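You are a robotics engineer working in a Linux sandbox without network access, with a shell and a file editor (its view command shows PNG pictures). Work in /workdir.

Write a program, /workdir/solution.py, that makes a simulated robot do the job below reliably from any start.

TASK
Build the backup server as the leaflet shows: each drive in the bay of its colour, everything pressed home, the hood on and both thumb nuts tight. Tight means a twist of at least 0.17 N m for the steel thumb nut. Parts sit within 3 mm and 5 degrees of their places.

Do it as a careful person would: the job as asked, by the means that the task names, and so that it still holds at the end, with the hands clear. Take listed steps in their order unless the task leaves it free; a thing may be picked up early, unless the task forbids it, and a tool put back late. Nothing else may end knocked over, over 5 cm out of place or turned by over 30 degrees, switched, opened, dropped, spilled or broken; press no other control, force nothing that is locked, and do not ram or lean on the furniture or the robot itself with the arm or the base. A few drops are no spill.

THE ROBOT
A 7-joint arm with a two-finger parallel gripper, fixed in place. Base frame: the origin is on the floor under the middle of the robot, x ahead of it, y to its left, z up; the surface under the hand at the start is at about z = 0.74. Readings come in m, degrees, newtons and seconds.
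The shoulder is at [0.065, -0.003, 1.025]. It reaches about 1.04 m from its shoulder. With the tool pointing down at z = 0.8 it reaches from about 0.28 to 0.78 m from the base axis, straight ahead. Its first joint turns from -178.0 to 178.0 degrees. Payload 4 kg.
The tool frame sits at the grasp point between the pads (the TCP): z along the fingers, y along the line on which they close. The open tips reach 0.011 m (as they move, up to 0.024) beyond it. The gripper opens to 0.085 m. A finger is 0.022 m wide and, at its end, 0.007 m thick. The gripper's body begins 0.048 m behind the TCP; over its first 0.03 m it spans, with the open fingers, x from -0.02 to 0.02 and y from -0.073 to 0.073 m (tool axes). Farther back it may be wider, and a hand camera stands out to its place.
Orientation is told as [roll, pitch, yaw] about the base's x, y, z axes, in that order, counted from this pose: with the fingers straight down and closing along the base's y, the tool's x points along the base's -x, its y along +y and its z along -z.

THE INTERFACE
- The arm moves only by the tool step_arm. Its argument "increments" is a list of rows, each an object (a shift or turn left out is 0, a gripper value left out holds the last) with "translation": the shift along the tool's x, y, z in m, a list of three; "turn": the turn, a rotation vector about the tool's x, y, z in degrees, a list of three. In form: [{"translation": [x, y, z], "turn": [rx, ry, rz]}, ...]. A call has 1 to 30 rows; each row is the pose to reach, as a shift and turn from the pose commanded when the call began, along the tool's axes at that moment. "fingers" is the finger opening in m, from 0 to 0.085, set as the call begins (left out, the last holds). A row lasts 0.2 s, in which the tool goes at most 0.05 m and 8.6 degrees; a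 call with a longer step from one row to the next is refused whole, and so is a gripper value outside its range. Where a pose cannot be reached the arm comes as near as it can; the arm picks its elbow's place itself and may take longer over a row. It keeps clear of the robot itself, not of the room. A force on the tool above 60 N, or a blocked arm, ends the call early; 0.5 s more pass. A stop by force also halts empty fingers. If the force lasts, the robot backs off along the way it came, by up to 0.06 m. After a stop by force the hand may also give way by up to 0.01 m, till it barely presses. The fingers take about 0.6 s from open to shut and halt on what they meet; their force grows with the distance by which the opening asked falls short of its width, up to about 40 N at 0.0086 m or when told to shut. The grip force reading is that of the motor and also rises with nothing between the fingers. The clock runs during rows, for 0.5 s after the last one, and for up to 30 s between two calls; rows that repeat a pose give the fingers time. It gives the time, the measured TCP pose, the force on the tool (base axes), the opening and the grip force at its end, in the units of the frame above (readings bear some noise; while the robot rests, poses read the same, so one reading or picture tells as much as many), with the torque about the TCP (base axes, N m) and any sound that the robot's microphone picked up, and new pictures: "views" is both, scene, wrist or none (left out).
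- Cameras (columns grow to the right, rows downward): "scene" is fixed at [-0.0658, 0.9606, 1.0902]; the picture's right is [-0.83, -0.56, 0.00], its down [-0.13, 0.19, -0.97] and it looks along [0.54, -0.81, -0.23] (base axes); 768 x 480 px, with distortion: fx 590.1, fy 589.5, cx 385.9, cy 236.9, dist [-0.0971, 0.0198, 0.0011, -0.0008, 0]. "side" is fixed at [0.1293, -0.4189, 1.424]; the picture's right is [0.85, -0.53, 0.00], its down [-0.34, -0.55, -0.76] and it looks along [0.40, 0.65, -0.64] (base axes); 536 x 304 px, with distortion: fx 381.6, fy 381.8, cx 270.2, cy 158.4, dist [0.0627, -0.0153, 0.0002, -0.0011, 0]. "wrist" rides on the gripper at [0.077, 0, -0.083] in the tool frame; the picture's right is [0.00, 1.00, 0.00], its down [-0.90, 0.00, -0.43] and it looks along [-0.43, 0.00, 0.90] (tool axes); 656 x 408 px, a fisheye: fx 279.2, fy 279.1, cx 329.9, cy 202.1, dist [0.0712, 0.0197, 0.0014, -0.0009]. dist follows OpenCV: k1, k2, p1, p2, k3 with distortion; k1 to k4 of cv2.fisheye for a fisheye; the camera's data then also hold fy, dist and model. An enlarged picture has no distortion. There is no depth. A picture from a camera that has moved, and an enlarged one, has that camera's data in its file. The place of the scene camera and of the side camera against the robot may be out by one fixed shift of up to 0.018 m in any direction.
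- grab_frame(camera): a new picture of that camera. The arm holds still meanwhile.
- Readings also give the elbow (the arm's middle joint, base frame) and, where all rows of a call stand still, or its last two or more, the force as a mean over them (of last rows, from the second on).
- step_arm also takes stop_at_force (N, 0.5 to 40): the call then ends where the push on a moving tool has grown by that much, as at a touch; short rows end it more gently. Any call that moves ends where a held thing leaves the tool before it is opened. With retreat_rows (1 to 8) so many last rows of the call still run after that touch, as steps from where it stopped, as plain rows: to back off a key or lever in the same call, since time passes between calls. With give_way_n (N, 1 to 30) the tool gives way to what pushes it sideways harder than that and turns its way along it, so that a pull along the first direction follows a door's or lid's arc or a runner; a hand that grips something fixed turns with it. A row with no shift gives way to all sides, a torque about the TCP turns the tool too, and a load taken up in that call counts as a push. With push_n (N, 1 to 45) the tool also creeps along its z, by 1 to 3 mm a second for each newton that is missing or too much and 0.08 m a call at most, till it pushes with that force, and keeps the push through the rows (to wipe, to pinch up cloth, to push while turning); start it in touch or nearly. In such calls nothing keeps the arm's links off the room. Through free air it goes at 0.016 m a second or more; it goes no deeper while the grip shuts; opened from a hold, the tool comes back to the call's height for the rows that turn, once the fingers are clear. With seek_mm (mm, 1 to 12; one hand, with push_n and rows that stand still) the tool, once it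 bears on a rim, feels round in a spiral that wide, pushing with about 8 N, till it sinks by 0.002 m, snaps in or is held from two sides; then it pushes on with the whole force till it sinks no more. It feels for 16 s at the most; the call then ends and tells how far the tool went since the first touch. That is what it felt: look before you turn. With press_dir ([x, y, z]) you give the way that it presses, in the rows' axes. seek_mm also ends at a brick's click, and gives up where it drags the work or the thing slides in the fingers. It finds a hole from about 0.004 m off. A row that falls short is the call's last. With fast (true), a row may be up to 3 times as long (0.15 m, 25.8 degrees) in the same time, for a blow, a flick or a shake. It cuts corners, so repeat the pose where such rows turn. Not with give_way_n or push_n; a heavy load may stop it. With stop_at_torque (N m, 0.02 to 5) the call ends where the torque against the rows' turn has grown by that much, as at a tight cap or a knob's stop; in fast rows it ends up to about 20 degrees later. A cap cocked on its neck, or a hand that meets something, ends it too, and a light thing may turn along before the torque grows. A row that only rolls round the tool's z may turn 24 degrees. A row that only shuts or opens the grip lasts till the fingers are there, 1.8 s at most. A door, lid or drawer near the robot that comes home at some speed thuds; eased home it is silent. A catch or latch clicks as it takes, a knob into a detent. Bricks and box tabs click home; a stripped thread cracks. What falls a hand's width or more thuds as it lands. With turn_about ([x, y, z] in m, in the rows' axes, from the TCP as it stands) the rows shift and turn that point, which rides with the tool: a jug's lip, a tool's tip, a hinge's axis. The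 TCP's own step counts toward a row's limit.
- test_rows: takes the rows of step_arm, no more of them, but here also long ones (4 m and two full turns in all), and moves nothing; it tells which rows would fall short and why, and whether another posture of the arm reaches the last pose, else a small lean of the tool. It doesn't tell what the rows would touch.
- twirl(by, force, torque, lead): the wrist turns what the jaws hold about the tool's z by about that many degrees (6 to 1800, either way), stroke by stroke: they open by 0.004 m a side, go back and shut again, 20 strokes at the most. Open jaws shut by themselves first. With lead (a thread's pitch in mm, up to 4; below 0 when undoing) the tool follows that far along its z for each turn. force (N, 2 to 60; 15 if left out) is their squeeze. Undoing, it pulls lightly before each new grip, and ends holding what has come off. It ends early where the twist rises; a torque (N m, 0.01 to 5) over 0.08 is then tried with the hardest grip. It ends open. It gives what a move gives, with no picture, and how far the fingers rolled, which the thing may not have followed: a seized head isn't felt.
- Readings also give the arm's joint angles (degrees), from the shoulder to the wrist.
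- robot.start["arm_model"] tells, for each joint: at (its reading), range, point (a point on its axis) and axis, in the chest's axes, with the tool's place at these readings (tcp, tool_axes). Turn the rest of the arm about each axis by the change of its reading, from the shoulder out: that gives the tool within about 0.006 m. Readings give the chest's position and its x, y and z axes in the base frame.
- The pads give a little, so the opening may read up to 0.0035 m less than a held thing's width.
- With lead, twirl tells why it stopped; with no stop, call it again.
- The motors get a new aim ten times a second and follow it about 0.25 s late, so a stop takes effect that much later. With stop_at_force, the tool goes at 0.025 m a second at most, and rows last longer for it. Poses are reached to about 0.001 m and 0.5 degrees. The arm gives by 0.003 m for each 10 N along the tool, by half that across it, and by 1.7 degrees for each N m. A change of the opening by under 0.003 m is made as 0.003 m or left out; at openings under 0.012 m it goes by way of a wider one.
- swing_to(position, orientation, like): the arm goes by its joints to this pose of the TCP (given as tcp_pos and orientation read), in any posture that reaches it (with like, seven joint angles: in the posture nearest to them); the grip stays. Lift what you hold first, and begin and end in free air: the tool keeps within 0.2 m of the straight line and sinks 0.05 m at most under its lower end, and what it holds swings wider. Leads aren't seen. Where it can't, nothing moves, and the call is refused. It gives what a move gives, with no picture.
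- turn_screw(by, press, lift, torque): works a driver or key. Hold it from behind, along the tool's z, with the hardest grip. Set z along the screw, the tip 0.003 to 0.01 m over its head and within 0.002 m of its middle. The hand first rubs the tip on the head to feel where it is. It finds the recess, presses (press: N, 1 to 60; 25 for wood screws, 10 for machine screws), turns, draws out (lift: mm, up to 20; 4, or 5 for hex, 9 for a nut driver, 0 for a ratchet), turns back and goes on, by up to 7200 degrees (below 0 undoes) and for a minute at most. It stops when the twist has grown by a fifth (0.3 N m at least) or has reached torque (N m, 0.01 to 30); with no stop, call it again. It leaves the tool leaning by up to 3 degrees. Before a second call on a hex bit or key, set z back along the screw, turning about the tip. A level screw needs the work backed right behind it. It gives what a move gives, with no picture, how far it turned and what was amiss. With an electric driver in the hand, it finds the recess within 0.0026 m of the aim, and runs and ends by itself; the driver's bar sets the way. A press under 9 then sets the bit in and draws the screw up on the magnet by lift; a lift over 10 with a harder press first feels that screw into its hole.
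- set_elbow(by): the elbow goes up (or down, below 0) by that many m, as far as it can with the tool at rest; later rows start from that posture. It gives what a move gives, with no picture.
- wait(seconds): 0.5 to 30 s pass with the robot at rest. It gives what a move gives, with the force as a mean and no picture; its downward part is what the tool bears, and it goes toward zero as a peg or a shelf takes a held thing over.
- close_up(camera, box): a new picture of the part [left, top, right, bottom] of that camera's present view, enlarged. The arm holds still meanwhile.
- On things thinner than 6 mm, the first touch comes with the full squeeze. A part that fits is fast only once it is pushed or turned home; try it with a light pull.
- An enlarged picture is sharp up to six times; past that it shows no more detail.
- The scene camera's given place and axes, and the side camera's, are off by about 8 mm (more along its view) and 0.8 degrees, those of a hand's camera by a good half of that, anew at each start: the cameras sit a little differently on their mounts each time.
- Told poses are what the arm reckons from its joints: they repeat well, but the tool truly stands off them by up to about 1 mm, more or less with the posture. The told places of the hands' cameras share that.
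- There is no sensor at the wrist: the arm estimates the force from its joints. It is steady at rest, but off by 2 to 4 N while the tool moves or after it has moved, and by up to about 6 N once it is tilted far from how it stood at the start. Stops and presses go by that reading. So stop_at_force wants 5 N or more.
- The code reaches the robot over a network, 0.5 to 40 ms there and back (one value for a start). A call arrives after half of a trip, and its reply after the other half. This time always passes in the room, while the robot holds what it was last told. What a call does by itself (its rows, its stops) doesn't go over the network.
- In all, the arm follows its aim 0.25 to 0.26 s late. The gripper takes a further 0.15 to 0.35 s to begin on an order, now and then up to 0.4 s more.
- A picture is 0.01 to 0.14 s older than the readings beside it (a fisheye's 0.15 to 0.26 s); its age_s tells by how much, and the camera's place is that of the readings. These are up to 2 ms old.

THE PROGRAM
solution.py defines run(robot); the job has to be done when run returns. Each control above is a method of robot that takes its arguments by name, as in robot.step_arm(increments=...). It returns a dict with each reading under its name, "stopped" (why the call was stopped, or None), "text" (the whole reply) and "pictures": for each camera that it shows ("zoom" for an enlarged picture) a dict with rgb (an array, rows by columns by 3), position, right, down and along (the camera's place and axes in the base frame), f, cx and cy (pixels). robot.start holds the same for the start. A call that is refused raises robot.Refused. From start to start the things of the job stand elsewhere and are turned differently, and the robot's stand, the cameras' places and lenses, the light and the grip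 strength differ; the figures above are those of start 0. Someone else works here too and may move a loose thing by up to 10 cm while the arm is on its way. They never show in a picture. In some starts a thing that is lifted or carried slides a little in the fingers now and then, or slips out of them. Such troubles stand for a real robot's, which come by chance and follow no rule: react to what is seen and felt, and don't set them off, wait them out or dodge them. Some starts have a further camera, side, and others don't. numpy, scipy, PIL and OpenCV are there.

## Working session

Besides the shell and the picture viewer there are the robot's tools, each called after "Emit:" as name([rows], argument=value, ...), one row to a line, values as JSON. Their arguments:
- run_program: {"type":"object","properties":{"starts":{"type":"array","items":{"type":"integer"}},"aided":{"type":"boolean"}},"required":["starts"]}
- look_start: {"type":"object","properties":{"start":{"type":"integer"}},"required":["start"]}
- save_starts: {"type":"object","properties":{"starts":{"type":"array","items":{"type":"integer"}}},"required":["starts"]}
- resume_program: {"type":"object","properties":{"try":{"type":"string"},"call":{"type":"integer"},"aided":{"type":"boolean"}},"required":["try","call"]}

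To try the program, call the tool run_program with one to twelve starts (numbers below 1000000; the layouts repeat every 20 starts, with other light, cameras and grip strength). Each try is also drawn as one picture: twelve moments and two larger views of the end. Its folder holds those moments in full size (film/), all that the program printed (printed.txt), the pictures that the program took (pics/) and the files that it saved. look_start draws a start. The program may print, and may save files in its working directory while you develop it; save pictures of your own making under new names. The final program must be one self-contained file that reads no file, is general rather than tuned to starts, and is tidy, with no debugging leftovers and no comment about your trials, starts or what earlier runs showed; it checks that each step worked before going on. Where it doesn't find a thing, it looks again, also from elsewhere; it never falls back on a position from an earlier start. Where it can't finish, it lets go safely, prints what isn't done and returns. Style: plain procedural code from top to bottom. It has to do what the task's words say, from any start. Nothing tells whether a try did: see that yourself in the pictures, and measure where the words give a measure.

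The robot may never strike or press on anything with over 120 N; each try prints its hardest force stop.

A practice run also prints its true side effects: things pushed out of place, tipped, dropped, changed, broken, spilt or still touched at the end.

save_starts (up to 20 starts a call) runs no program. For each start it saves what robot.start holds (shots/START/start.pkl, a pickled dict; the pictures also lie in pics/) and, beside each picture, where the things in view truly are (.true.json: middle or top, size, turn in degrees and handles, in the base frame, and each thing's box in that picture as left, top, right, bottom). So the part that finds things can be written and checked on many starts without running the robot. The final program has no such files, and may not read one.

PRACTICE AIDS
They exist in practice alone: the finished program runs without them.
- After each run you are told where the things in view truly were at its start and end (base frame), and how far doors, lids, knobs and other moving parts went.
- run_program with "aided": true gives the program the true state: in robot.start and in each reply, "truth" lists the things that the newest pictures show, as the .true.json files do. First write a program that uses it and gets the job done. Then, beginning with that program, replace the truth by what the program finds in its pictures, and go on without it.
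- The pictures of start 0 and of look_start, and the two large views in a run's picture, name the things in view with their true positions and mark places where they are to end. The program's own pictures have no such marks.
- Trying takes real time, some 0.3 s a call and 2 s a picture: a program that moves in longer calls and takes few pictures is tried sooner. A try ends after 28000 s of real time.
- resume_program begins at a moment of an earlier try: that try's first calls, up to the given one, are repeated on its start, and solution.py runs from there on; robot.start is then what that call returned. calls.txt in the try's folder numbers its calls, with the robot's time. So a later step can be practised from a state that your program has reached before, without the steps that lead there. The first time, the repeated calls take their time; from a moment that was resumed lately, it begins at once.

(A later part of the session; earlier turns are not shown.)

```bash
cd /workdir; ls; wc -l src/*.py; diff -rq src src_v5; cat build.sh final.sh
```

```text
__pycache__
build.sh
dev
final.sh
pics
runs
shots
sol_027.py
sol_033.py
solution.py
src
src_v1
src_v2
src_v3
src_v4
src_v5
start0
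tab.py
v
  285 src/a_kit.py
  185 src/b_move.py
   71 src/c_look.py
  330 src/d_fit.py
  351 src/e_parts.py
   92 src/f_find.py
  168 src/g_plan.py
  279 src/h_job.py
   11 src/x_survey.py
   91 src/y_shim.py
 1863 total
Files src/a_kit.py and src_v5/a_kit.py differ
Files src/d_fit.py and src_v5/d_fit.py differ
Files src/e_parts.py and src_v5/e_parts.py differ
Files src/h_job.py and src_v5/h_job.py differ
#!/bin/sh
cd /workdir; cat src/[a-m]_*.py $1 src/y_shim.py > solution.py
#!/bin/sh
cd /workdir && cat src/[a-m]_*.py > solution.py
```

```bash
cd /workdir; cat src/a_kit.py src/b_move.py
```

```text
"""Builds the backup server in the order of its leaflet.

The hand camera is calibrated on the server base and every part is found by matching its
model to the pictures. Each part is then gripped, pressed or screwed home and checked in
its seat; one that has moved or fallen is looked for again.

Lengths are in metres unless a table says mm, angles in degrees; poses are 4 x 4 matrices.
"""
import itertools

import cv2
import numpy as np
from scipy.optimize import least_squares
from scipy.spatial.transform import Rotation

MM = 0.001
UP = np.array([0.0, 0.0, 1.0])
TOOL_DOWN = np.diag([-1.0, 1.0, -1.0])
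TABLE_Z = 0.74
OVER_ALL = TABLE_Z + 0.17  # higher than any part of the kit
MASK = 0.007
CERTAIN, SURE, DOUBTFUL = 0.97, 0.72, 0.55  # how well a model has to fit the pictures
PITCH, TWIST = 1 * MM, 0.25  # of the studs' thread, and in N m for the thumb nuts

# The server in mm, from the middle of its foot: x along the bays, y across them, z up.
# Slots: middle x, y, outer length x, y, height of the rim, wall.
SLOTS = {
    'near memory': (-58, 52, 11.2, 75.2, 38, 2),
    'far memory': (-31, 52, 11.2, 75.2, 38, 2),
    'boot stick': (-50, -90, 9.6, 17.2, 42, 1.7),
    'heat sink': (-45, -30, 47.2, 47.2, 35.5, 2),
    'fan': (18, -70, 67.2, 27.2, 48, 2),
    'filter': (18, -101, 67.2, 13.2, 48, 2),
    'blue drive': (28, -34, 77.2, 22.2, 58, 2),
    'green drive': (28, -1, 77.2, 22.2, 58, 2),
    'yellow drive': (28, 32, 77.2, 22.2, 58, 2),
    'orange drive': (28, 65, 77.2, 22.2, 58, 2),
    'red drive': (28, 98, 77.2, 22.2, 58, 2),
}
STUDS = {'near nut': (-60, 105), 'far nut': (60, -105)}
FLOOR, STUD_TOP, HOOD_TOP, HOOD_SEAT, NUT_SEAT = 30.0, 150.0, 140.0, 161.5, 148.0
BOARD_SIZE = (330.0, 830.0, 8.0)

# Parts in mm, as they stand in the server. The hood is reckoned from the bar of its handle.
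# size: of what is gripped; blunt: how much smaller its rounded edges make it look;
# depth: how far the fingertips go below its top; holder: size of the wooden holder that
# it may stand in; latch: it snaps when pressed home; bare: a height at which its broad
# faces show plain paint, while as far below the middle they bear a label or contacts.
KINDS = {
    'memory': dict(size=(4, 68, 30), blunt=0.6, depth=14, holder=(14, 79, 8), latch=True, bare=13),
    'stick': dict(size=(9, 18, 44), blunt=0.6, depth=17, holder=(18, 27, 12), latch=True),
    'sink': dict(size=(40, 40, 32), depth=19, latch=True),
    'fan': dict(size=(60, 20, 60), blunt=0.4, depth=24, holder=(70, 30, 10)),
    'filter': dict(size=(60, 6, 75), depth=20, holder=(70, 16, 15)),
    'drive': dict(size=(70, 15, 100), blunt=0.3, depth=25, holder=(80, 25, 18), latch=True, bare=35),
    'hood': dict(size=(16, 100, 13), blunt=1.5, depth=19),
    'nut': dict(size=(24, 24, 15), depth=10),
    'fan holder': dict(size=(70, 30, 10)),
}
HOOD_LEGS = [((0, y, -15.5), (12, 12, 18)) for y in (-42, 42)]
HOOD_BODY = ((0, 0, -84.5), (154, 244, 126))
NUT_FLAT = ((0, 0, 2), (7, 7, 11))

PAINTS = {'red': (130, 30, 30), 'orange': (150, 75, 25), 'yellow': (150, 120, 30), 'green': (40, 100, 50),
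          'blue': (35, 60, 130), 'white': (140, 140, 140)}

# Colours against the board's: logarithms of red / green, blue / green and brightness.
SHADES = [('board', -0.03, 0.05, 0.2), ('board', -0.03, 0.03, -0.5), ('wood', 0.33, -0.45, 0.5), ('wood', 0.36, -0.47, -0.3),
          ('black', 0.17, -0.14, -0.65), ('black', 0.12, -0.1, -1.4), ('steel', 0.18, -0.17, 0.5), ('steel', 0.17, -0.15, 1.2),
          ('dark green', -0.25, -0.35, -0.3), ('green', -0.5, -0.72, 0.0), ('red', 1.23, -0.26, -0.1),
          ('orange', 0.77, -0.93, 0.1), ('yellow', 0.34, -1.2, 0.3), ('blue', -0.23, 0.42, 0.0), ('purple', 0.53, 0.45, 0.0),
          ('other', -0.8, -0.15, -0.2), ('other', 0.7, -0.5, -0.2)]

# The leaflet's steps: name, kind, colour.
STEPS = [
    ('far memory', 'memory', 'dark green'), ('near memory', 'memory', 'dark green'),
    ('boot stick', 'stick', 'purple'), ('heat sink', 'sink', 'steel'),
    ('fan', 'fan', 'black'), ('filter', 'filter', 'steel'),
    ('blue drive', 'drive', 'blue'), ('green drive', 'drive', 'green'),
    ('yellow drive', 'drive', 'yellow'), ('orange drive', 'drive', 'orange'),
    ('red drive', 'drive', 'red'), ('hood', 'hood', 'black'),
    ('near nut', 'nut', 'steel'), ('far nut', 'nut', 'steel'),
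]

# What the program knows: the last reading, the camera's mount, the base, the board, the parts.
world = {}


# ---------------------------------------------------------------- poses and boxes

def turn(vector):
    """Rotation matrix of a rotation vector in degrees."""
    return Rotation.from_rotvec(np.asarray(vector, float), degrees=True).as_matrix()


def turn_vector(matrix):
    return Rotation.from_matrix(matrix).as_rotvec(degrees=True)


def pose(place=(0, 0, 0), axes=np.eye(3)):
    result = np.eye(4)
    result[:3, :3], result[:3, 3] = axes, place
    return result


def inverse(frame):
    return pose(-frame[:3, :3].T @ frame[:3, 3], frame[:3, :3].T)


def shifted(frame, shift):
    return pose(frame[:3, 3] + shift, frame[:3, :3])


def nudged(frame, change):
    """The frame shifted by change[:3] and turned by change[3:] degrees, along its own axes."""
    return frame @ pose(change[:3], turn(change[3:]))


def carry(frame, points):
    return np.asarray(points) @ frame[:3, :3].T + frame[:3, 3]


def unit(vector):
    return vector / (np.linalg.norm(vector, axis=-1, keepdims=True) + 1e-12)


def angle(a, b):
    return np.degrees(np.arccos(np.clip(np.sum(unit(a) * unit(b), axis=-1), -1, 1)))


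def apart(a, b):
    """Distance and angle between two poses."""
    return np.linalg.norm(a[:3, 3] - b[:3, 3]), np.linalg.norm(turn_vector(a[:3, :3].T @ b[:3, :3]))


def tilt_and_yaw(axes):
    """Splits a rotation into a turn about the vertical and a tilt that follows it."""
    tilt = unit(np.cross(UP, axes[:, 2]) + [1e-9, 0, 0]) * angle(UP, axes[:, 2])
    level = turn(-tilt) @ axes
    return tilt, np.degrees(np.arctan2(level[1, 0], level[0, 0]))


def levelled(frame):
    return pose(frame[:3, 3], turn(UP * tilt_and_yaw(frame[:3, :3])[1]))


def laid_flat(frame):
    """The pose turned so that its uppermost face is level."""
    face = np.abs(frame[2, :3]).argmax()
    upper = frame[:3, face] * np.sign(frame[2, face])
    return pose(frame[:3, 3], turn(unit(np.cross(upper, UP)) * angle(upper, UP)) @ frame[:3, :3])


def boxes(frame, shapes):
    """Boxes as (pose, half sizes) from (middle, size) in mm."""
    return [(frame @ pose(np.multiply(middle, MM)), np.multiply(size, MM / 2)) for middle, size in shapes]


def stack(solids):
    return np.array([frame for frame, _ in solids]), np.array([half for _, half in solids])


def clearance(movers, fixed, sweep=np.zeros(3)):
    """Least gap between two sets of boxes while the first is swept along a line; below 0 they meet."""
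    (frames_a, half_a), (frames_b, half_b) = stack(movers), stack(fixed)
    offset = frames_b[None, :, :3, 3] - frames_a[:, None, :3, 3] - sweep / 2
    spans_a = np.abs(frames_a[:, :3, :3] * half_a[:, None]).sum(2) + np.abs(sweep) / 2
    spans_b = np.abs(frames_b[:, :3, :3] * half_b[:, None]).sum(2)
    i, j = np.nonzero((np.abs(offset) - spans_a[:, None] - spans_b[None]).max(2) < 0.04)
    if len(i) == 0:
        return 0.04
    a, b = frames_a[i, :3, :3].transpose(0, 2, 1), frames_b[j, :3, :3].transpose(0, 2, 1)
    crossed = np.cross(a[:, :, None], b[:, None]).reshape(-1, 9, 3)
    axes = np.concatenate([a, b, crossed, np.cross(a, sweep), np.cross(b, sweep)], axis=1)
    usable = np.linalg.norm(axes, axis=2) > 1e-5
    axes = unit(axes)
    gaps = (np.abs(axes @ offset[i, j, :, None]) - np.abs(axes @ a.transpose(0, 2, 1)) @ half_a[i, :, None]
            - np.abs(axes @ b.transpose(0, 2, 1)) @ half_b[j, :, None])[..., 0] - np.abs(axes @ sweep) / 2
    return min(np.where(usable, gaps, -1).max(1).min(), 0.04)


def hidden(eye, points, solids):
    """Which points are covered by a box, seen from the eye."""
    if not solids:
        return np.zeros(len(points), bool)
    frames, half = stack(solids)
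    start = np.einsum('bj,bjk->bk', eye - frames[:, :3, 3], frames[:, :3, :3])[:, None]
    ray = (points - eye) @ frames[:, :3, :3] + 1e-12
    near, far = (-half[:, None] - start) / ray, (half[:, None] - start) / ray
    enter, leave = np.minimum(near, far).max(2), np.maximum(near, far).min(2)
    return ((enter < leave) & (enter > 0) & (enter < 0.99)).any(0)


# ---------------------------------------------------------------- models of the hand and the kit

def tip_reach(opening):
    """How far the fingertips stand beyond the TCP."""
    return np.sqrt(0.0575 ** 2 - (opening / 2 - 0.0055) ** 2) - 0.033


def hand_boxes(tool, opening):
    """Four boxes for the fingers, then their links, the body and the cameras."""
    gap, tip = opening / 2 / MM, tip_reach(opening) / MM
    widest = 62 + 0.3 * gap
    spans = [(-11, 11, side * gap, side * (gap + thick), tip - back, tip - front)
             for side in (-1, 1) for thick, back, front in ((7, 5, 0), (13.5, 38, 5))]
    spans += [(-14, 14, -gap - 33, gap + 33, tip - 58, tip - 38),
              (-20, 20, -min(gap + 48, widest), min(gap + 48, widest), tip - 75, tip - 58),
              (-20, 20, -widest, widest, -100, tip - 75), (-38, 38, -38, 38, -330, -100),
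              (-54, -20, -17, 17, -120, -82), (55, 97, -20, 20, -120, -84), (32, 77, -42, 42, -162, -120)]
    spans = np.reshape(spans, (-1, 3, 2))
    return boxes(tool, zip(spans.mean(2), np.ptp(spans, axis=2)))


def size_of(kind):
    return np.multiply(KINDS[kind]['size'], MM)


def part_boxes(kind, frame):
    shapes = [((0, 0, 0), KINDS[kind]['size'])]
    return boxes(frame, shapes + (HOOD_LEGS + [HOOD_BODY] if kind == 'hood' else []))


def lowest_point(solids):
    return min(frame[2, 3] - np.abs(frame[2, :3]) @ half for frame, half in solids)


def standing_height(kind):
    """Height of a part's origin over what it stands on."""
    return -lowest_point(part_boxes(kind, np.eye(4)))


def seat_of(name):
    """Where a part belongs, given where the base now stands."""
    if name == 'hood':
        place = (0, 0, HOOD_SEAT)
    elif name in STUDS:
        place = (*STUDS[name], NUT_SEAT)
    else:
        place = (*SLOTS[name][:2], FLOOR + KINDS[world['parts'][name]['kind']]['size'][2] / 2)
    return world['base'] @ pose(np.multiply(place, MM))


def base_boxes():
    shapes = [((0, 0, 10), (162, 252, 20)), ((0, 0, 25), (148, 238, 10))]
    shapes += [((x, y, (FLOOR + top) / 2), (lx, ly, top - FLOOR)) for x, y, lx, ly, top, _ in SLOTS.values()]
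    shapes += [((x, y, (FLOOR + STUD_TOP) / 2), (10, 10, STUD_TOP - FLOOR)) for x, y in STUDS.values()]
    return boxes(world['base'], shapes)


def loose_boxes(without=(), opaque=False):
    """Boxes of the parts whose places are known."""
    solids = []
    for name, part in world['parts'].items():
        if part['pose'] is not None and name not in without:
            shapes = part_boxes(part['kind'], part['pose'])
            solids += shapes[:3] if opaque else shapes
    return solids


def holder_boxes():
    solids = []
    for kind, frame in world['stands']:
        size = KINDS[kind]['holder']
        solids += boxes(shifted(frame, -UP * standing_height(kind)), [((0, 0, size[2] / 2), size)])
    return solids


def leaflet_boxes():
    return boxes(world['board'] @ pose((0.175, 0, -0.008), turn([0, -55, 0])), [((170, 0, -20), (340, 420, 40))])


def airspace():
    """A box that reaches over everything on the table."""
    return [(pose((0.6, 0, TABLE_Z)), np.array([1.0, 1.2, OVER_ALL - TABLE_Z]))]


def obstacles(without=()):
    """Everything that the hand has to keep off, including the leaflet and whatever lies beyond the board's ends."""
    if world['base'] is None:
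        return [(shifted(frame, UP * 0.09), half) for frame, half in airspace()]
    board = world['board']
    ground = boxes(board, [((0, 0, -1.5 - BOARD_SIZE[2] / 2), BOARD_SIZE), ((0, 0, -29.5), (2000, 2400, 40)),
                           ((150, 660, 30), (400, 400, 80)), ((150, -660, 30), (400, 400, 80))])
    return ground + leaflet_boxes() + base_boxes() + holder_boxes() + loose_boxes(without)


# ---------------------------------------------------------------- moving the arm

def take_reading(reply):
    world['reading'] = reply
    world['snapped'] |= any('heard' in line and 'snap' in line for line in reply['text'].splitlines())
    axes = Rotation.from_euler('xyz', reply['orientation'], degrees=True).as_matrix() @ TOOL_DOWN
    world['tool'] = pose(reply['tcp_pos'], axes)
    return reply


def tool_axes(yaw, tilt=np.zeros(3)):
    return turn(tilt) @ turn(UP * yaw) @ TOOL_DOWN


def wrist_of(tool):
    """The wrist's place, from the shoulder."""
    return tool[:3, 3] - world['links'][2] * tool[:3, 2] - world['shoulder']


def joints_for(tool, slack=0):
    """Joint angles that put the tool there with the elbow up, or None if a joint would near its limit."""
    upper, fore, _ = world['links']
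    wrist = wrist_of(tool)
    span = np.linalg.norm(wrist)
    if not 0.27 < span <= world['reach'] + 1e-6 or np.hypot(*wrist[:2]) < 0.14:
        return None
    hinge = unit(np.cross(UP, wrist))
    lift = np.degrees(np.arccos((upper ** 2 + span ** 2 - fore ** 2) / (2 * upper * span)))
    upper_arm = turn(-hinge * lift) @ wrist / span
    forearm = unit(wrist - upper * upper_arm)
    bend = unit(np.cross(forearm, tool[:3, 2]))
    joints = np.array([
        np.degrees(np.arctan2(wrist[1], wrist[0])), angle(UP, upper_arm), 0, angle(upper_arm, forearm),
        np.degrees(np.arctan2(np.cross(bend, hinge) @ forearm, bend @ hinge)), angle(forearm, tool[:3, 2]),
        np.degrees(np.arctan2(np.cross(bend, tool[:3, 1]) @ tool[:3, 2], -bend @ tool[:3, 1]))])
    beyond = max(abs(joints[4]) - 110, 18 - joints[5], joints[5] - 110, abs(joints[6]) - 165)
    return joints if beyond < slack else None


def within_reach(tool):
    """The pose, drawn in level toward the shoulder if it lies too far out."""
    wrist = wrist_of(tool)
    out = np.hypot(*wrist[:2])
    room = np.sqrt(max(world['reach'] ** 2 - wrist[2] ** 2, 0.01))
    return shifted(tool, -np.append(wrist[:2], 0) * max(0, 1 - room / out))


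def follow(path, hold=1, **options):
    """Runs through the poses, one to a row, and stays at the last one for some more rows."""
    if 'fingers' in options:
        world['opening'] = options['fingers']
    path = list(path) + [path[-1]] * hold
    origin = world['tool']
    for first in range(0, len(path), 30):
        steps = [inverse(origin) @ frame for frame in path[first:first + 30]]
        rows = [{'translation': step[:3, 3].tolist(), 'turn': turn_vector(step[:3, :3]).tolist()} for step in steps]
        try:
            reply = take_reading(world['robot'].step_arm(increments=rows, **options))
        except world['robot'].Refused:
            return 'refused'
        origin = path[first + len(rows) - 1]
        if reply['stopped'] or 'short by' in reply['text']:
            return reply['stopped'] or 'out of reach'
    return None


def between(start, end, stride=0.04, lead=pose(axes=TOOL_DOWN), laps=0):
    """Poses from start to end; the frame `lead`, which rides with the tool, goes straight and tilts least."""
    a, b = start @ lead, end @ lead
    (tilt_a, yaw_a), (tilt_b, yaw_b) = tilt_and_yaw(a[:3, :3]), tilt_and_yaw(b[:3, :3])
    swing = (yaw_b - yaw_a + 180) % 360 - 180
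    swing -= 360 * laps * np.sign(swing)
    rotation = abs(swing) + np.linalg.norm(tilt_b - tilt_a)
    length = np.linalg.norm(b[:3, 3] - a[:3, 3]) + np.radians(rotation) * np.linalg.norm(lead[:3, 3])
    count = int(max(length / stride, rotation / 8)) + 1
    return [pose(a[:3, 3] + (b[:3, 3] - a[:3, 3]) * t, turn(tilt_a + (tilt_b - tilt_a) * t) @ turn(UP * (yaw_a + swing * t)))
            @ inverse(lead) for t in np.arange(1, count + 1) / count]


def slide(goal, stride=0.02, hold=1, **options):
    """A straight move; returns why it stopped early, or None."""
    return follow(between(world['tool'], goal, stride), hold, **options)


def set_fingers(opening):
    return follow([world['tool']], hold=1, fingers=float(np.clip(opening, 0, 0.085)))


def moving_boxes(tool, load=None, slid=True):
    """The hand and its load, both where it was gripped and where it may have slid down to.

    A load is (the part's name, its pose in the tool's frame, its width)."""
    if load is None:
        return hand_boxes(tool, max(world['opening'], world['reading']['grip_width']))
    name, held, width = load
    kind = world['parts'][name]['kind']
    lower = part_boxes(kind, shifted(tool @ held, -UP * 0.8 * KINDS[kind]['depth'] * MM))
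    return hand_boxes(tool, width) + part_boxes(kind, tool @ held) + lower * slid


def route(start, goal, load=None):
    """A path up and across, and one down, that are in reach and keep off everything known; or None."""
    fixed = obstacles(without=load[:1] if load else ())
    lead = load[1] if load and load[0] == 'hood' else pose(axes=TOOL_DOWN)
    heights = [lowest_point(moving_boxes(frame, load, slid=False)) for frame in (start, goal)]
    ends = [clearance(moving_boxes(frame, load), fixed) for frame in (start, goal)]
    place = (start @ lead)[:3, 3] * [1, 1, 0]
    draws = (0.08, 0) if load and load[0] == 'hood' and np.linalg.norm(place) > 0.82 else (0,)
    choices = itertools.product((0.015, 0.006), np.arange(0, 0.14, 0.02), (0, 0.12, -0.12), (0, 1), draws)
    for margin, higher, inward, laps, draw in choices:
        level = max(*heights, OVER_ALL + MM) + higher
        over = [shifted(frame, UP * (level - height if higher or height < OVER_ALL else 0))
                for frame, height in zip((start, goal), heights)]
        over[0] = shifted(over[0], -unit(place) * draw)
        across = between(*over, lead=lead, laps=laps)
        outward = unit((over[0][:3, 3] + over[1][:3, 3]) * [1, 1, 0])
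        bow = np.sin(np.linspace(0, np.pi, len(across) + 1)[1:]) * inward
        across = [shifted(frame, -outward * amount) for frame, amount in zip(across, bow)]
        if min(lowest_point(moving_boxes(frame, load, slid=False)) for frame in across) < OVER_ALL:
            continue
        legs = [(between(start, over[0]), min(ends[0] - MM, margin)), (across, margin),
                (between(over[1], goal), min(ends[1] - MM, margin))]
        path = [(within_reach(frame), need) for frames, need in legs for frame in frames]
        if path_is_free(start, path, load, fixed):
            frames, split = [frame for frame, _ in path], len(legs[0][0]) + len(across)
            return frames[:split], frames[split:]
    return None


def path_is_free(start, path, load, fixed):
    last, roll = start, None
    for frame, _ in path:
        joints = joints_for(frame, slack=6)
        if joints is None or apart(last, frame)[0] > 0.049 or roll is not None and abs(joints[6] - roll) > 60:
            return False
        last, roll = frame, joints[6]
    before = [start] + [frame for frame, _ in path]
    return all(clearance(moving_boxes(frame, load), fixed, last[:3, 3] - frame[:3, 3]) >= need
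               for last, (frame, need) in zip(before, path))


def travel(goal, load=None, **options):
    """Moves to the goal, feeling its way once it is down among the things, and all the way with the heavy hood.

    Returns why it did not get there, or None."""
    legs = route(world['tool'], goal, load)
    if legs is None:
        return 'no way there'
    if load and load[0] == 'hood':
        return follow(legs[0] + legs[1], stop_at_force=15)
    low = [frame for frame in legs[1] if lowest_point(moving_boxes(frame, load)) < OVER_ALL]
    stop = follow(legs[0] + legs[1][:len(legs[1]) - len(low)], hold=1 if low else 2, **options)
    return stop or (follow(low, stop_at_force=12) if low else None)


def way_out(tool):
    """The steepest way up that leads along the pads."""
    return unit(UP - tool[:3, 1] * tool[2, 1])


def rise(height, way=UP, **options):
    """Goes straight up, as far as the arm reaches."""
    path = between(world['tool'], shifted(world['tool'], way * height), 0.015)
    return follow([within_reach(frame) for frame in path], **options)


def press(force, rows=10, **options):
    """Pushes straight down."""
    down = world['tool'][:3, :3].T @ -UP
    return follow([world['tool']] * rows, hold=0, push_n=force, press_dir=down.tolist(), **options)


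def go_home():
    """Goes to free air over the table and there, by the joints, to the posture with the elbow up."""
    home = pose((0.45, 0.15, 1.15), tool_axes(190))
    if world['base'] is None or travel(home):
        rise(max(home[2, 3] - world['tool'][2, 3], 0))
    angles = Rotation.from_matrix(home[:3, :3] @ TOOL_DOWN).as_euler('xyz', degrees=True)
    try:
        take_reading(world['robot'].swing_to(position=home[:3, 3].tolist(), orientation=angles.tolist(),
                                             like=joints_for(home).tolist()))
    except world['robot'].Refused:
        travel(home)
```

```bash
cd /workdir; cat src/c_look.py src/d_fit.py
```

```text
# ---------------------------------------------------------------- taking pictures

def camera_of(picture):
    return pose(picture['position'], np.column_stack([picture['right'], picture['down'], picture['along']]))


def snapshot(target, radius):
    """An enlarged hand-camera picture of the ball round the target, from where the arm stands."""
    lens = world['lens']
    ray = carry(inverse(world['tool'] @ world['mount']), target)
    off_axis = np.radians(angle(ray, UP))
    bent = off_axis * (1 + np.dot(lens['dist'], off_axis ** np.array([2, 4, 6, 8])))
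    middle = unit(ray[:2]) * bent * lens['f'] + [lens['cx'], lens['cy']]
    height, width = lens['rgb'].shape[:2]
    half = int(np.clip(1.03 * lens['f'] * np.arctan(radius / np.linalg.norm(ray)), 55, height / 2 - 2))
    x, y = np.clip(middle, half, [width - half - 1, height - half - 1]).astype(int).tolist()
    picture = world['robot'].close_up(camera='wrist', box=[x - half, y - half, x + half, y + half])['pictures']['zoom']
    return {'told': camera_of(picture), 'f': picture['f'], 'middle': np.array([picture['cx'], picture['cy']]),
            'rgb': picture['rgb'], 'tool': world['tool'], 'opening': world['reading']['grip_width']}


def viewpoints(target, radius, slant, distance, yaw):
    """Tool poses from which the camera sees the target, the most suitable first."""
    mount = world['mount']
    level = turn([0, np.degrees(np.arctan2(-mount[0, 2], mount[2, 2])), 0])
    now = tilt_and_yaw(world['tool'][:3, :3] @ TOOL_DOWN)[1]
    spare = 38 - np.degrees(np.arctan(radius / distance))
    steps = (0, -0.2, 0.2, -0.45, 0.45, -0.8, 0.8)
    options = []
    for dx, dy, farther, spin, aside in itertools.product(steps, steps, (1, 1.2, 1.5), range(-150, 181, 30), (0, 12, 22)):
        if aside == 0 or aside < spare:
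            cost = 4 * np.hypot(dx, dy) + 3 * farther + abs(spin) / (200 if yaw is None else 40) - aside / 60
            options.append((cost, dx, dy, farther, spin, aside))
    for _, dx, dy, farther, spin, aside in sorted(options):
        back = unit(np.array([slant[0] + dx, slant[1] + dy, 1]))
        axes = tool_axes((now if yaw is None else yaw) + spin, unit(np.cross(UP, back)) * angle(UP, back))
        axes = axes @ level @ turn([0, -aside, 0])
        yield pose(target + back * distance * farther - axes @ mount[:3, 3], axes)


def look(target, radius, slant=(0, 0), distance=0.24, yaw=None):
    """Goes to where the camera sees the target from about that side and returns a list with the view."""
    if abs(world['reading']['joint angles'][2]) > 50:
        go_home()
    fixed = obstacles() + airspace()
    places = (tool for tool in viewpoints(np.asarray(target, float), radius, slant, distance, yaw)
              if joints_for(tool) is not None and clearance(moving_boxes(tool), fixed) > 0.025)
    for attempt, tool in zip(range(6), places):
        if attempt == 2:
            go_home()
        if travel(tool, fingers=0.085 if lowest_point(moving_boxes(world['tool'])) > OVER_ALL else world['opening']) is None:
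            return [snapshot(target, radius)]
    return []


def wake_up(robot):
    """Reads the arm's model, lifts the hand and brings the elbow up."""
    world['snapped'] = False
    start = take_reading(robot.start)
    arm = start['arm_model']
    points = np.array(arm['point'] + [arm['tcp']]) + start['chest position']
    shoulder = np.append(points[0, :2], points[1, 2])
    links = [np.linalg.norm(a - b) for a, b in ((points[3], shoulder), (points[5], points[3]), (points[7], points[5]))]
    world.update(robot=robot, shoulder=shoulder, links=links, reach=links[0] + links[1] - 0.018, opening=0.085,
                 lens=start['pictures']['wrist'], mount_error=np.zeros(6), base=None, board=None, stands=[], surveys=0,
                 mount=inverse(world['tool']) @ camera_of(start['pictures']['wrist']),
                 parts={name: dict(kind=kind, colour=colour, pose=None, checked=np.zeros(3), refused=[], looks=0, presses=0,
                                   misses=0, handled=False, fast=False, home=False) for name, kind, colour in STEPS})
    go_home()


# ---------------------------------------------------------------- fitting edge models to pictures

def eye_of(view):
    return nudged(view['told'], world['mount_error'])


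def project(view, points, eye=None):
    local = carry(inverse(eye_of(view) if eye is None else eye), points)
    return view['f'] * local[..., :2] / np.maximum(local[..., 2:], 0.01) + view['middle']


def cached(view, key, make):
    if key not in view:
        view[key] = make()
    return view[key]


def tone(view):
    """The picture on a square-root scale, in units of its own grain."""
    image = cv2.GaussianBlur(np.sqrt(view['rgb'].astype(np.float32) + 4), (0, 0), 0.9)
    return image / (np.median(np.linalg.norm(image[:, 2:] - image[:, :-2], axis=2)) + 0.04)


def open_sight(view):
    """1 where the hand does not cover the picture."""
    def make():
        size = len(view['rgb'])
        pixels = (np.stack(np.meshgrid(np.arange(82), np.arange(82)), -1).reshape(-1, 2) + 0.5) * size / 82
        eye = eye_of(view)
        rays = carry(eye, 0.3 * np.column_stack([(pixels - view['middle']) / view['f'], np.ones(len(pixels))]))
        free = ~hidden(eye[:3, 3], rays, hand_boxes(view['tool'], view['opening'])[:7])
        return cv2.resize(free.reshape(82, 82).astype(np.float32), (size, size))
    return cached(view, 'sight', make)


def outline(corners, normals, piece=12):
    """Edge pieces round a polygon (mm): ends and the normals of the two faces that meet there."""
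    edges = []
    for a, b, normal in zip(corners, np.roll(corners, -1, axis=0), normals):
        edges += edge_pieces(a, b, *normal, piece)
    return edges


def edge_pieces(a, b, first, second, piece=12):
    length = np.linalg.norm(np.subtract(b, a))
    trim = min(0.12, 1.5 / length)
    cuts = np.linspace(trim, 1 - trim, int(length / piece) + 2)
    points = (np.asarray(a) + np.outer(cuts, np.subtract(b, a))) * MM
    return [(p, q, first, second) for p, q in zip(points, points[1:])]


def rim_edges(x, y, length, width, top, piece=20):
    corners = np.array([(x + i * length / 2, y + j * width / 2, top) for i, j in ((-1, -1), (1, -1), (1, 1), (-1, 1))])
    return outline(corners, [(UP, UP)] * 4, piece)


def box_edges(middle, size):
    edges = []
    for axis, i, j in itertools.product(range(3), (-1, 1), (-1, 1)):
        along, first, second = np.roll(np.eye(3), -axis, axis=0) * [[1], [i], [j]]
        centre = middle + (first + second) * size / 2
        edges += edge_pieces(centre - along * size / 2, centre + along * size / 2, first, second)
    return edges


def base_edges():
    edges = rim_edges(*SLOTS['heat sink'][:2], 28.4, 28.4, FLOOR)
    for x, y, length, width, top, wall in SLOTS.values():
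        edges += rim_edges(x, y, length, width, top) + rim_edges(x, y, length - 2 * wall, width - 2 * wall, top)
    return np.array(edges)


def shallow(edges):
    """Which edges are so blunt that they show only where they form the outline."""
    return np.abs(angle(edges[:, 2], edges[:, 3]) - 20) < 15


def in_sight(view, frame, edges, cover):
    """Which edge pieces face the camera and are not covered."""
    eye = eye_of(view)[:3, 3]
    middles = carry(frame, edges[:, :2].mean(1))
    sides = np.einsum('nij,nj->ni', edges[:, 2:] @ frame[:3, :3].T, unit(eye - middles))
    facing = np.where(shallow(edges), sides.prod(1) < 0, sides.max(1) > 0.05)
    cover = list(cover) + hand_boxes(view['tool'], view['opening'])[:7]
    ends = carry(frame, edges[:, :2])
    pixels = project(view, ends)
    inside = ((pixels > 3) & (pixels < len(view['rgb']) - 4)).all((1, 2)) & (sample(open_sight(view), pixels).max(1) > 0.5)
    long = np.linalg.norm(pixels[:, 1] - pixels[:, 0], axis=1) > 2
    return facing & inside & long & ~hidden(eye, ends[:, 0], cover) & ~hidden(eye, ends[:, 1], cover)


def normals_of(pixels):
    along = unit(pixels[:, 1] - pixels[:, 0])
    return np.column_stack([-along[:, 1], along[:, 0]])


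def find_edges(view, pixels, reach):
    """For each edge piece, the nearby point where the picture steps most across it, and its weight."""
    normals = normals_of(pixels)
    offsets = np.arange(-reach - 1.5, reach + 1.51, 0.5)
    spots = pixels[:, :1] + (pixels[:, 1:] - pixels[:, :1]) * np.linspace(0, 1, 12)[:, None]
    grid = spots[:, :, None] + normals[:, None, None] * offsets[:, None]
    samples = cv2.remap(cached(view, 'tone', lambda: tone(view)), grid.reshape(-1, len(offsets), 2).astype(np.float32), None,
                        cv2.INTER_LINEAR, borderMode=cv2.BORDER_REPLICATE)
    profile = samples.reshape(len(pixels), 12, len(offsets), 3).mean(1)
    step = np.linalg.norm(profile[:, 4:] - profile[:, :-4], axis=2)
    before, here, after, offsets = step[:, :-2], step[:, 1:-1], step[:, 2:], offsets[3:-3]
    merit = np.sqrt(here) * (here >= before) * (here > after) * np.exp(-(offsets / reach) ** 2)
    best = np.arange(len(pixels)), merit.argmax(1)
    shift = 0.25 * (before - after)[best] / np.minimum((before - 2 * here + after)[best], -1e-6)
    weight = (merit[best] > 0) * np.clip((here[best] - 0.7) / 2.5, 0, 1)
    return pixels.mean(1) + normals * (offsets[best[1]] + np.clip(shift, -1, 1))[:, None], weight


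def edge_marks(view, frame, edges, cover, reach):
    """The visible edge pieces of a model with the points found for them, within reach (m)."""
    ends = edges[in_sight(view, frame, edges, cover), :2]
    scale = view['f'] / carry(inverse(view['told']), frame[:3, 3])[2]
    if len(ends) == 0:
        return ends, np.zeros((0, 2)), np.zeros(0), scale
    return (ends, *find_edges(view, project(view, carry(frame, ends)), max(reach * scale, 2)), scale)


def misses(view, frame, marks, eye=None):
    """How far (mm) the found points lie off the model's edges."""
    ends, found, _, scale = marks
    pixels = project(view, carry(frame, ends), eye)
    return np.sum((found - pixels[:, 0]) * normals_of(pixels), axis=1) / scale / MM


def fit_edges(views, edges, guess, leeway, cover=(), reaches=(MM, 0.7 * MM)):
    """Refines a pose; leeway is how far each of its six freedoms (m, degrees) may be expected to be off.

    Returns the pose and the share of its visible edges that the pictures confirm."""
    change = np.zeros(6)
    for reach in reaches:
        marks = [edge_marks(view, nudged(guess, change * leeway), edges, cover, reach) for view in views]

        def residuals(trial):
            frame = nudged(guess, trial * leeway)
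            errors = np.concatenate([misses(view, frame, mark) * mark[2] for view, mark in zip(views, marks)]) / 0.25
            return np.concatenate([np.sign(errors) * np.sqrt(np.log1p(errors ** 2)), trial])
        change = least_squares(residuals, change, method='lm', max_nfev=80).x
    frame = nudged(guess, change * leeway)
    confirmed = np.concatenate([(np.abs(misses(view, frame, mark)) < 0.5) * mark[2] for view, mark in zip(views, marks)])
    return frame, confirmed.sum() / max(len(confirmed), 8)


def ridges(image, grain):
    """Edges as doubled-angle vectors, of length near 1 on a sharp edge and 0 beside it or on soft shading."""
    dx, dy = (cv2.Sobel(image, cv2.CV_32F, *order, ksize=1) for order in ((1, 0), (0, 1)))
    xx, yy, xy = (dx * dx).sum(2), (dy * dy).sum(2), (dx * dy).sum(2)
    power = xx + yy + 1e-6
    sharp = cv2.morphologyEx(np.sqrt(power), cv2.MORPH_TOPHAT, np.ones((7, 7))) ** 2
    strength = sharp / (sharp + grain ** 2) / cv2.dilate(power, np.ones((3, 3)))
    return np.dstack([(xx - yy) * strength, 2 * xy * strength])


def edge_field(view, blur):
    """The view's edges, spread over about `blur` pixels, as bytes: 128 stands for 0."""
    level = round(2 * np.log2(max(blur, 0.7)))

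    def make():
        sharp = cached(view, 'ridges', lambda: (ridges(tone(view), 1.6) * open_sight(view)[..., None]).astype(np.float16))
        spread = 2 ** (level / 2)
        field = cv2.GaussianBlur(sharp.astype(np.float32), (0, 0), spread) * np.float32(1.3 * np.hypot(1, 0.8 * spread))
        return (128.5 + 127 * field / (1 + (field ** 2).sum(2, keepdims=True) ** 2 * 4) ** 0.25).astype(np.uint8)
    return cached(view, level, make)


def sample(image, pixels):
    pixels = np.ascontiguousarray(pixels, np.float32)
    return cv2.remap(image, pixels, None, cv2.INTER_LINEAR)


def edge_scores(view, frames, edges, blur):
    """For each of many poses, the summed agreement of the model's edges with the view, and their number."""
    local = (inverse(eye_of(view)) @ frames).astype(np.float32)
    vectors = np.stack([edges[:, :2].mean(1), unit(edges[:, 1] - edges[:, 0]), edges[:, 2], edges[:, 3]]).astype(np.float32)
    points, along, first, second = (np.moveaxis(local[:, :3, :3] @ vector.T, 1, 0) for vector in vectors)
    points = points + local[:, :3, 3].T[:, :, None]
    flat = points[:2] / np.maximum(points[2], 0.01)
    u, v = along[:2] - flat * along[2]
    length = np.sqrt(u * u + v * v) + 1e-6
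    first, second = (first * points).sum(0), (second * points).sum(0)
    facing = np.where(shallow(edges), first * second < 0, np.clip(-8 * np.minimum(first, second) / points[2], 0, 1))
    pixels = np.moveaxis(flat, 0, 2) * view['f'] + view['middle']
    field = (sample(edge_field(view, blur * view['f'] / np.median(local[:, 2, 3])), pixels) - np.float32(128)) / 127
    agreement = (field[..., 0] * (v * v - u * u) - field[..., 1] * 2 * u * v) / length
    seen = facing * sample(open_sight(view), pixels)
    return (agreement * seen).sum(1), (length * seen).sum(1)


def many_poses(changes):
    frames = np.tile(np.eye(4), (len(changes), 1, 1))
    frames[:, :3, :3], frames[:, :3, 3] = turn(changes[:, 3:]), changes[:, :3]
    return frames


def search(views, edges, guess, leeway, cover=(), blurs=(2 * MM, MM, 0.5 * MM), extra=None, count=500):
    """Draws poses round the guess, keeps the best and draws again, on ever sharper edges.

    `extra` scores the poses by something else as well. Returns the best pose and its score."""
    chance = np.random.default_rng(0)
    clear = [edges[~hidden(eye_of(view)[:3, 3], carry(guess, edges[:, :2].mean(1)), cover)] for view in views]
    changes = chance.normal(size=(3 * count, 6))
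    for blur in np.repeat(blurs, 3):
        frames = guess @ many_poses(changes * leeway)
        total, number = sum((np.array(edge_scores(view, frames, shown, blur)) for view, shown in zip(views, clear) if len(shown)),
                            np.zeros((2, len(frames))))
        scores = total / (number + 3) + (extra(frames) if extra else 0)
        order = np.argsort(0.004 * (changes ** 2).sum(1) - scores)[:count // 10]
        best, spread = changes[order], 0.6 * np.cov(changes[order].T) + 1e-5 * np.eye(6)
        drawn = best[(chance.random(count) ** 2 * len(best)).astype(int)] + chance.multivariate_normal(np.zeros(6), spread, count)
        changes = np.concatenate([best, drawn])
    return frames[order[0]], scores[order[0]]


def leeways(shift, lift, tilt, yaw):
    return np.array([shift * MM, shift * MM, lift * MM, tilt, tilt, yaw])


# ---------------------------------------------------------------- finding the base

def top_view(view, image, corner, shape, cell):
    """An image of the view laid out on the xy plane of the frame `corner`; rows follow its y."""
    to_eye = inverse(eye_of(view)) @ corner
    lens = np.array([[view['f'], 0, view['middle'][0]], [0, view['f'], view['middle'][1]], [0, 0, 1]])
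    homography = lens @ np.column_stack([to_eye[:3, 0] * cell, to_eye[:3, 1] * cell, to_eye[:3, 3]])
    return cv2.warpPerspective(image, homography, shape, flags=cv2.INTER_LINEAR | cv2.WARP_INVERSE_MAP)


def tint(rgb):
    """Colour without its brightness."""
    rgb = np.asarray(rgb, np.float32) + 8
    return rgb / rgb.sum(-1, keepdims=True)


def spot_base(view, around, span, yaws, cell):
    """The best match of the row of coloured bays near a pose, and its correlation."""
    pattern = np.zeros((int(0.25 / cell), int(0.16 / cell), 3), np.float32) + tint((25, 60, 40))
    for name, (x, y, length, width, _, _) in SLOTS.items():
        colour = world['parts'][name]['colour']
        corners = [(int((x + 80 + side * (length / 2 - 2)) * MM / cell), int((y + 125 + side * (width / 2 - 2)) * MM / cell))
                   for side in (-1, 1)]
        paint = PAINTS[colour] if 'drive' in name else PAINTS['white']
        cv2.rectangle(pattern, *corners, tint(paint).tolist(), max(int(5 * MM / cell), 2))
    pattern = cv2.GaussianBlur(pattern, (0, 0), 1.2)
    image = cv2.GaussianBlur(tint(view['rgb']), (0, 0), 1.5) - np.float32(1 / 3)
    shape = (int((2 * span + 0.16) / cell), int((2 * span + 0.25) / cell))
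    best = (around, -1)
    for yaw in yaws:
        frame = around @ pose(axes=turn(UP * yaw))
        laid_out = top_view(view, image, frame @ pose((-span - 0.08, -span - 0.125, 0.054)), shape, cell)
        _, score, _, (column, row) = cv2.minMaxLoc(cv2.matchTemplate(laid_out, pattern, cv2.TM_CCOEFF_NORMED))
        if score > best[1]:
            best = (frame @ pose((column * cell - span, row * cell - span, 0)), score)
    return best


def base_in_view(view, around, span):
    """The base's pose from one view, searched for near a guess, and how well its edges fit."""
    rough, _ = spot_base(view, around, span, np.arange(-6, 6.1, 1.5), 1.5 * MM)
    cover = loose_boxes(opaque=True)
    near, _ = search([view], base_edges(), rough, leeways(2.5, 8, 0.7, 1), cover)
    return fit_edges([view], base_edges(), near, leeways(2, 3, 0.7, 1), cover)


def calibrate(views, frames):
    """Solves for the camera's mount and the base's pose together; frames are the base's fits in each view."""
    edges, guess = base_edges(), levelled(frames[0])
    marks = [edge_marks(view, frame, edges, (), MM) for view, frame in zip(views, frames)]
    leeway = np.concatenate([leeways(6, 8, 0.6, 0.6), leeways(20, 10, 0.15, 5), np.full(3 * len(views), 0.3 * MM)])

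    def residuals(trial):
        change = trial * leeway
        errors = [misses(view, shifted(nudged(guess, change[6:12]), wobble), mark, nudged(view['told'], change[:6])) * mark[2]
                  for view, mark, wobble in zip(views, marks, change[12:].reshape(-1, 3))]
        errors = np.concatenate(errors) / 0.3
        return np.concatenate([np.sign(errors) * np.sqrt(2 * np.sqrt(1 + errors ** 2) - 2), 2 * trial])
    change = least_squares(residuals, np.zeros(len(leeway)), method='lm').x * leeway
    world['mount_error'], world['base'] = change[:6], nudged(guess, change[6:12])
    return np.abs(change[12:]).max()


def find_base():
    """Finds the base, from further places if need be, and calibrates the camera on it."""
    for x, y in ((0.57, 0.2), (0.55, -0.2), (0.45, 0.55), (0.4, -0.5), (0.7, 0.1)):
        for view in look((x, y, TABLE_Z + 0.04), 0.34, distance=0.45, yaw=180):
            rough, score = spot_base(view, pose((x, y, TABLE_Z + 0.008)), 0.27, range(0, 360, 6), 3 * MM)
            if score > 0.55 and calibrate_on(rough):
                return True
    return False


def calibrate_on(rough):
    world['base'], world['board'] = rough, rough @ pose((-0.05, 0, 0))
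    views, frames = [], []
    for slant, yaw in (((0.3, 0), 180), ((-0.3, 0), 180), ((0, 0.4), 280), ((0, 0), 250), ((0, -0.4), 110), ((-0.3, -0.1), 60)):
        for view in look(carry(rough, (0, 0, 0.045)), 0.12, slant, 0.28, yaw):
            frame, quality = base_in_view(view, rough, 0.03)
            if quality > 0.55:
                views.append(view)
                frames.append(frame)
    if len(views) >= 4 and calibrate(views, frames) < 2 * MM:
        world['board'] = levelled(world['base']) @ pose((-0.05, 0, 0))
        return True
    world.update(base=None, mount_error=np.zeros(6))
    return False


def follow_base(views, cover):
    """Brings the base's pose up to date, since it is loose on the board; returns the fit, or None if too little shows."""
    edges, leeway = base_edges(), leeways(2, 1, 0.05, 0.7)

    def shown(frame):
        return sum(in_sight(view, frame, edges, cover).sum() for view in views) >= 45
    for widely in (False, True) if shown(world['base']) else ():
        guess = spot_base(views[0], world['base'], 0.12, range(-30, 31, 2), 1.5 * MM)[0] if widely else world['base']
        near, _ = search(views, edges, guess, leeway, cover, (1.5 * MM, 0.6 * MM), count=200)
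        frame, share = fit_edges(views, edges, near, leeway, cover)
        if share > 0.6 and shown(frame):
            world['base'] = shifted(levelled(frame), UP * (world['board'][2, 3] - frame[2, 3]))
            for name, part in world['parts'].items():
                if part['home']:
                    part['pose'] = seat_of(name)
            return frame
    return None
```

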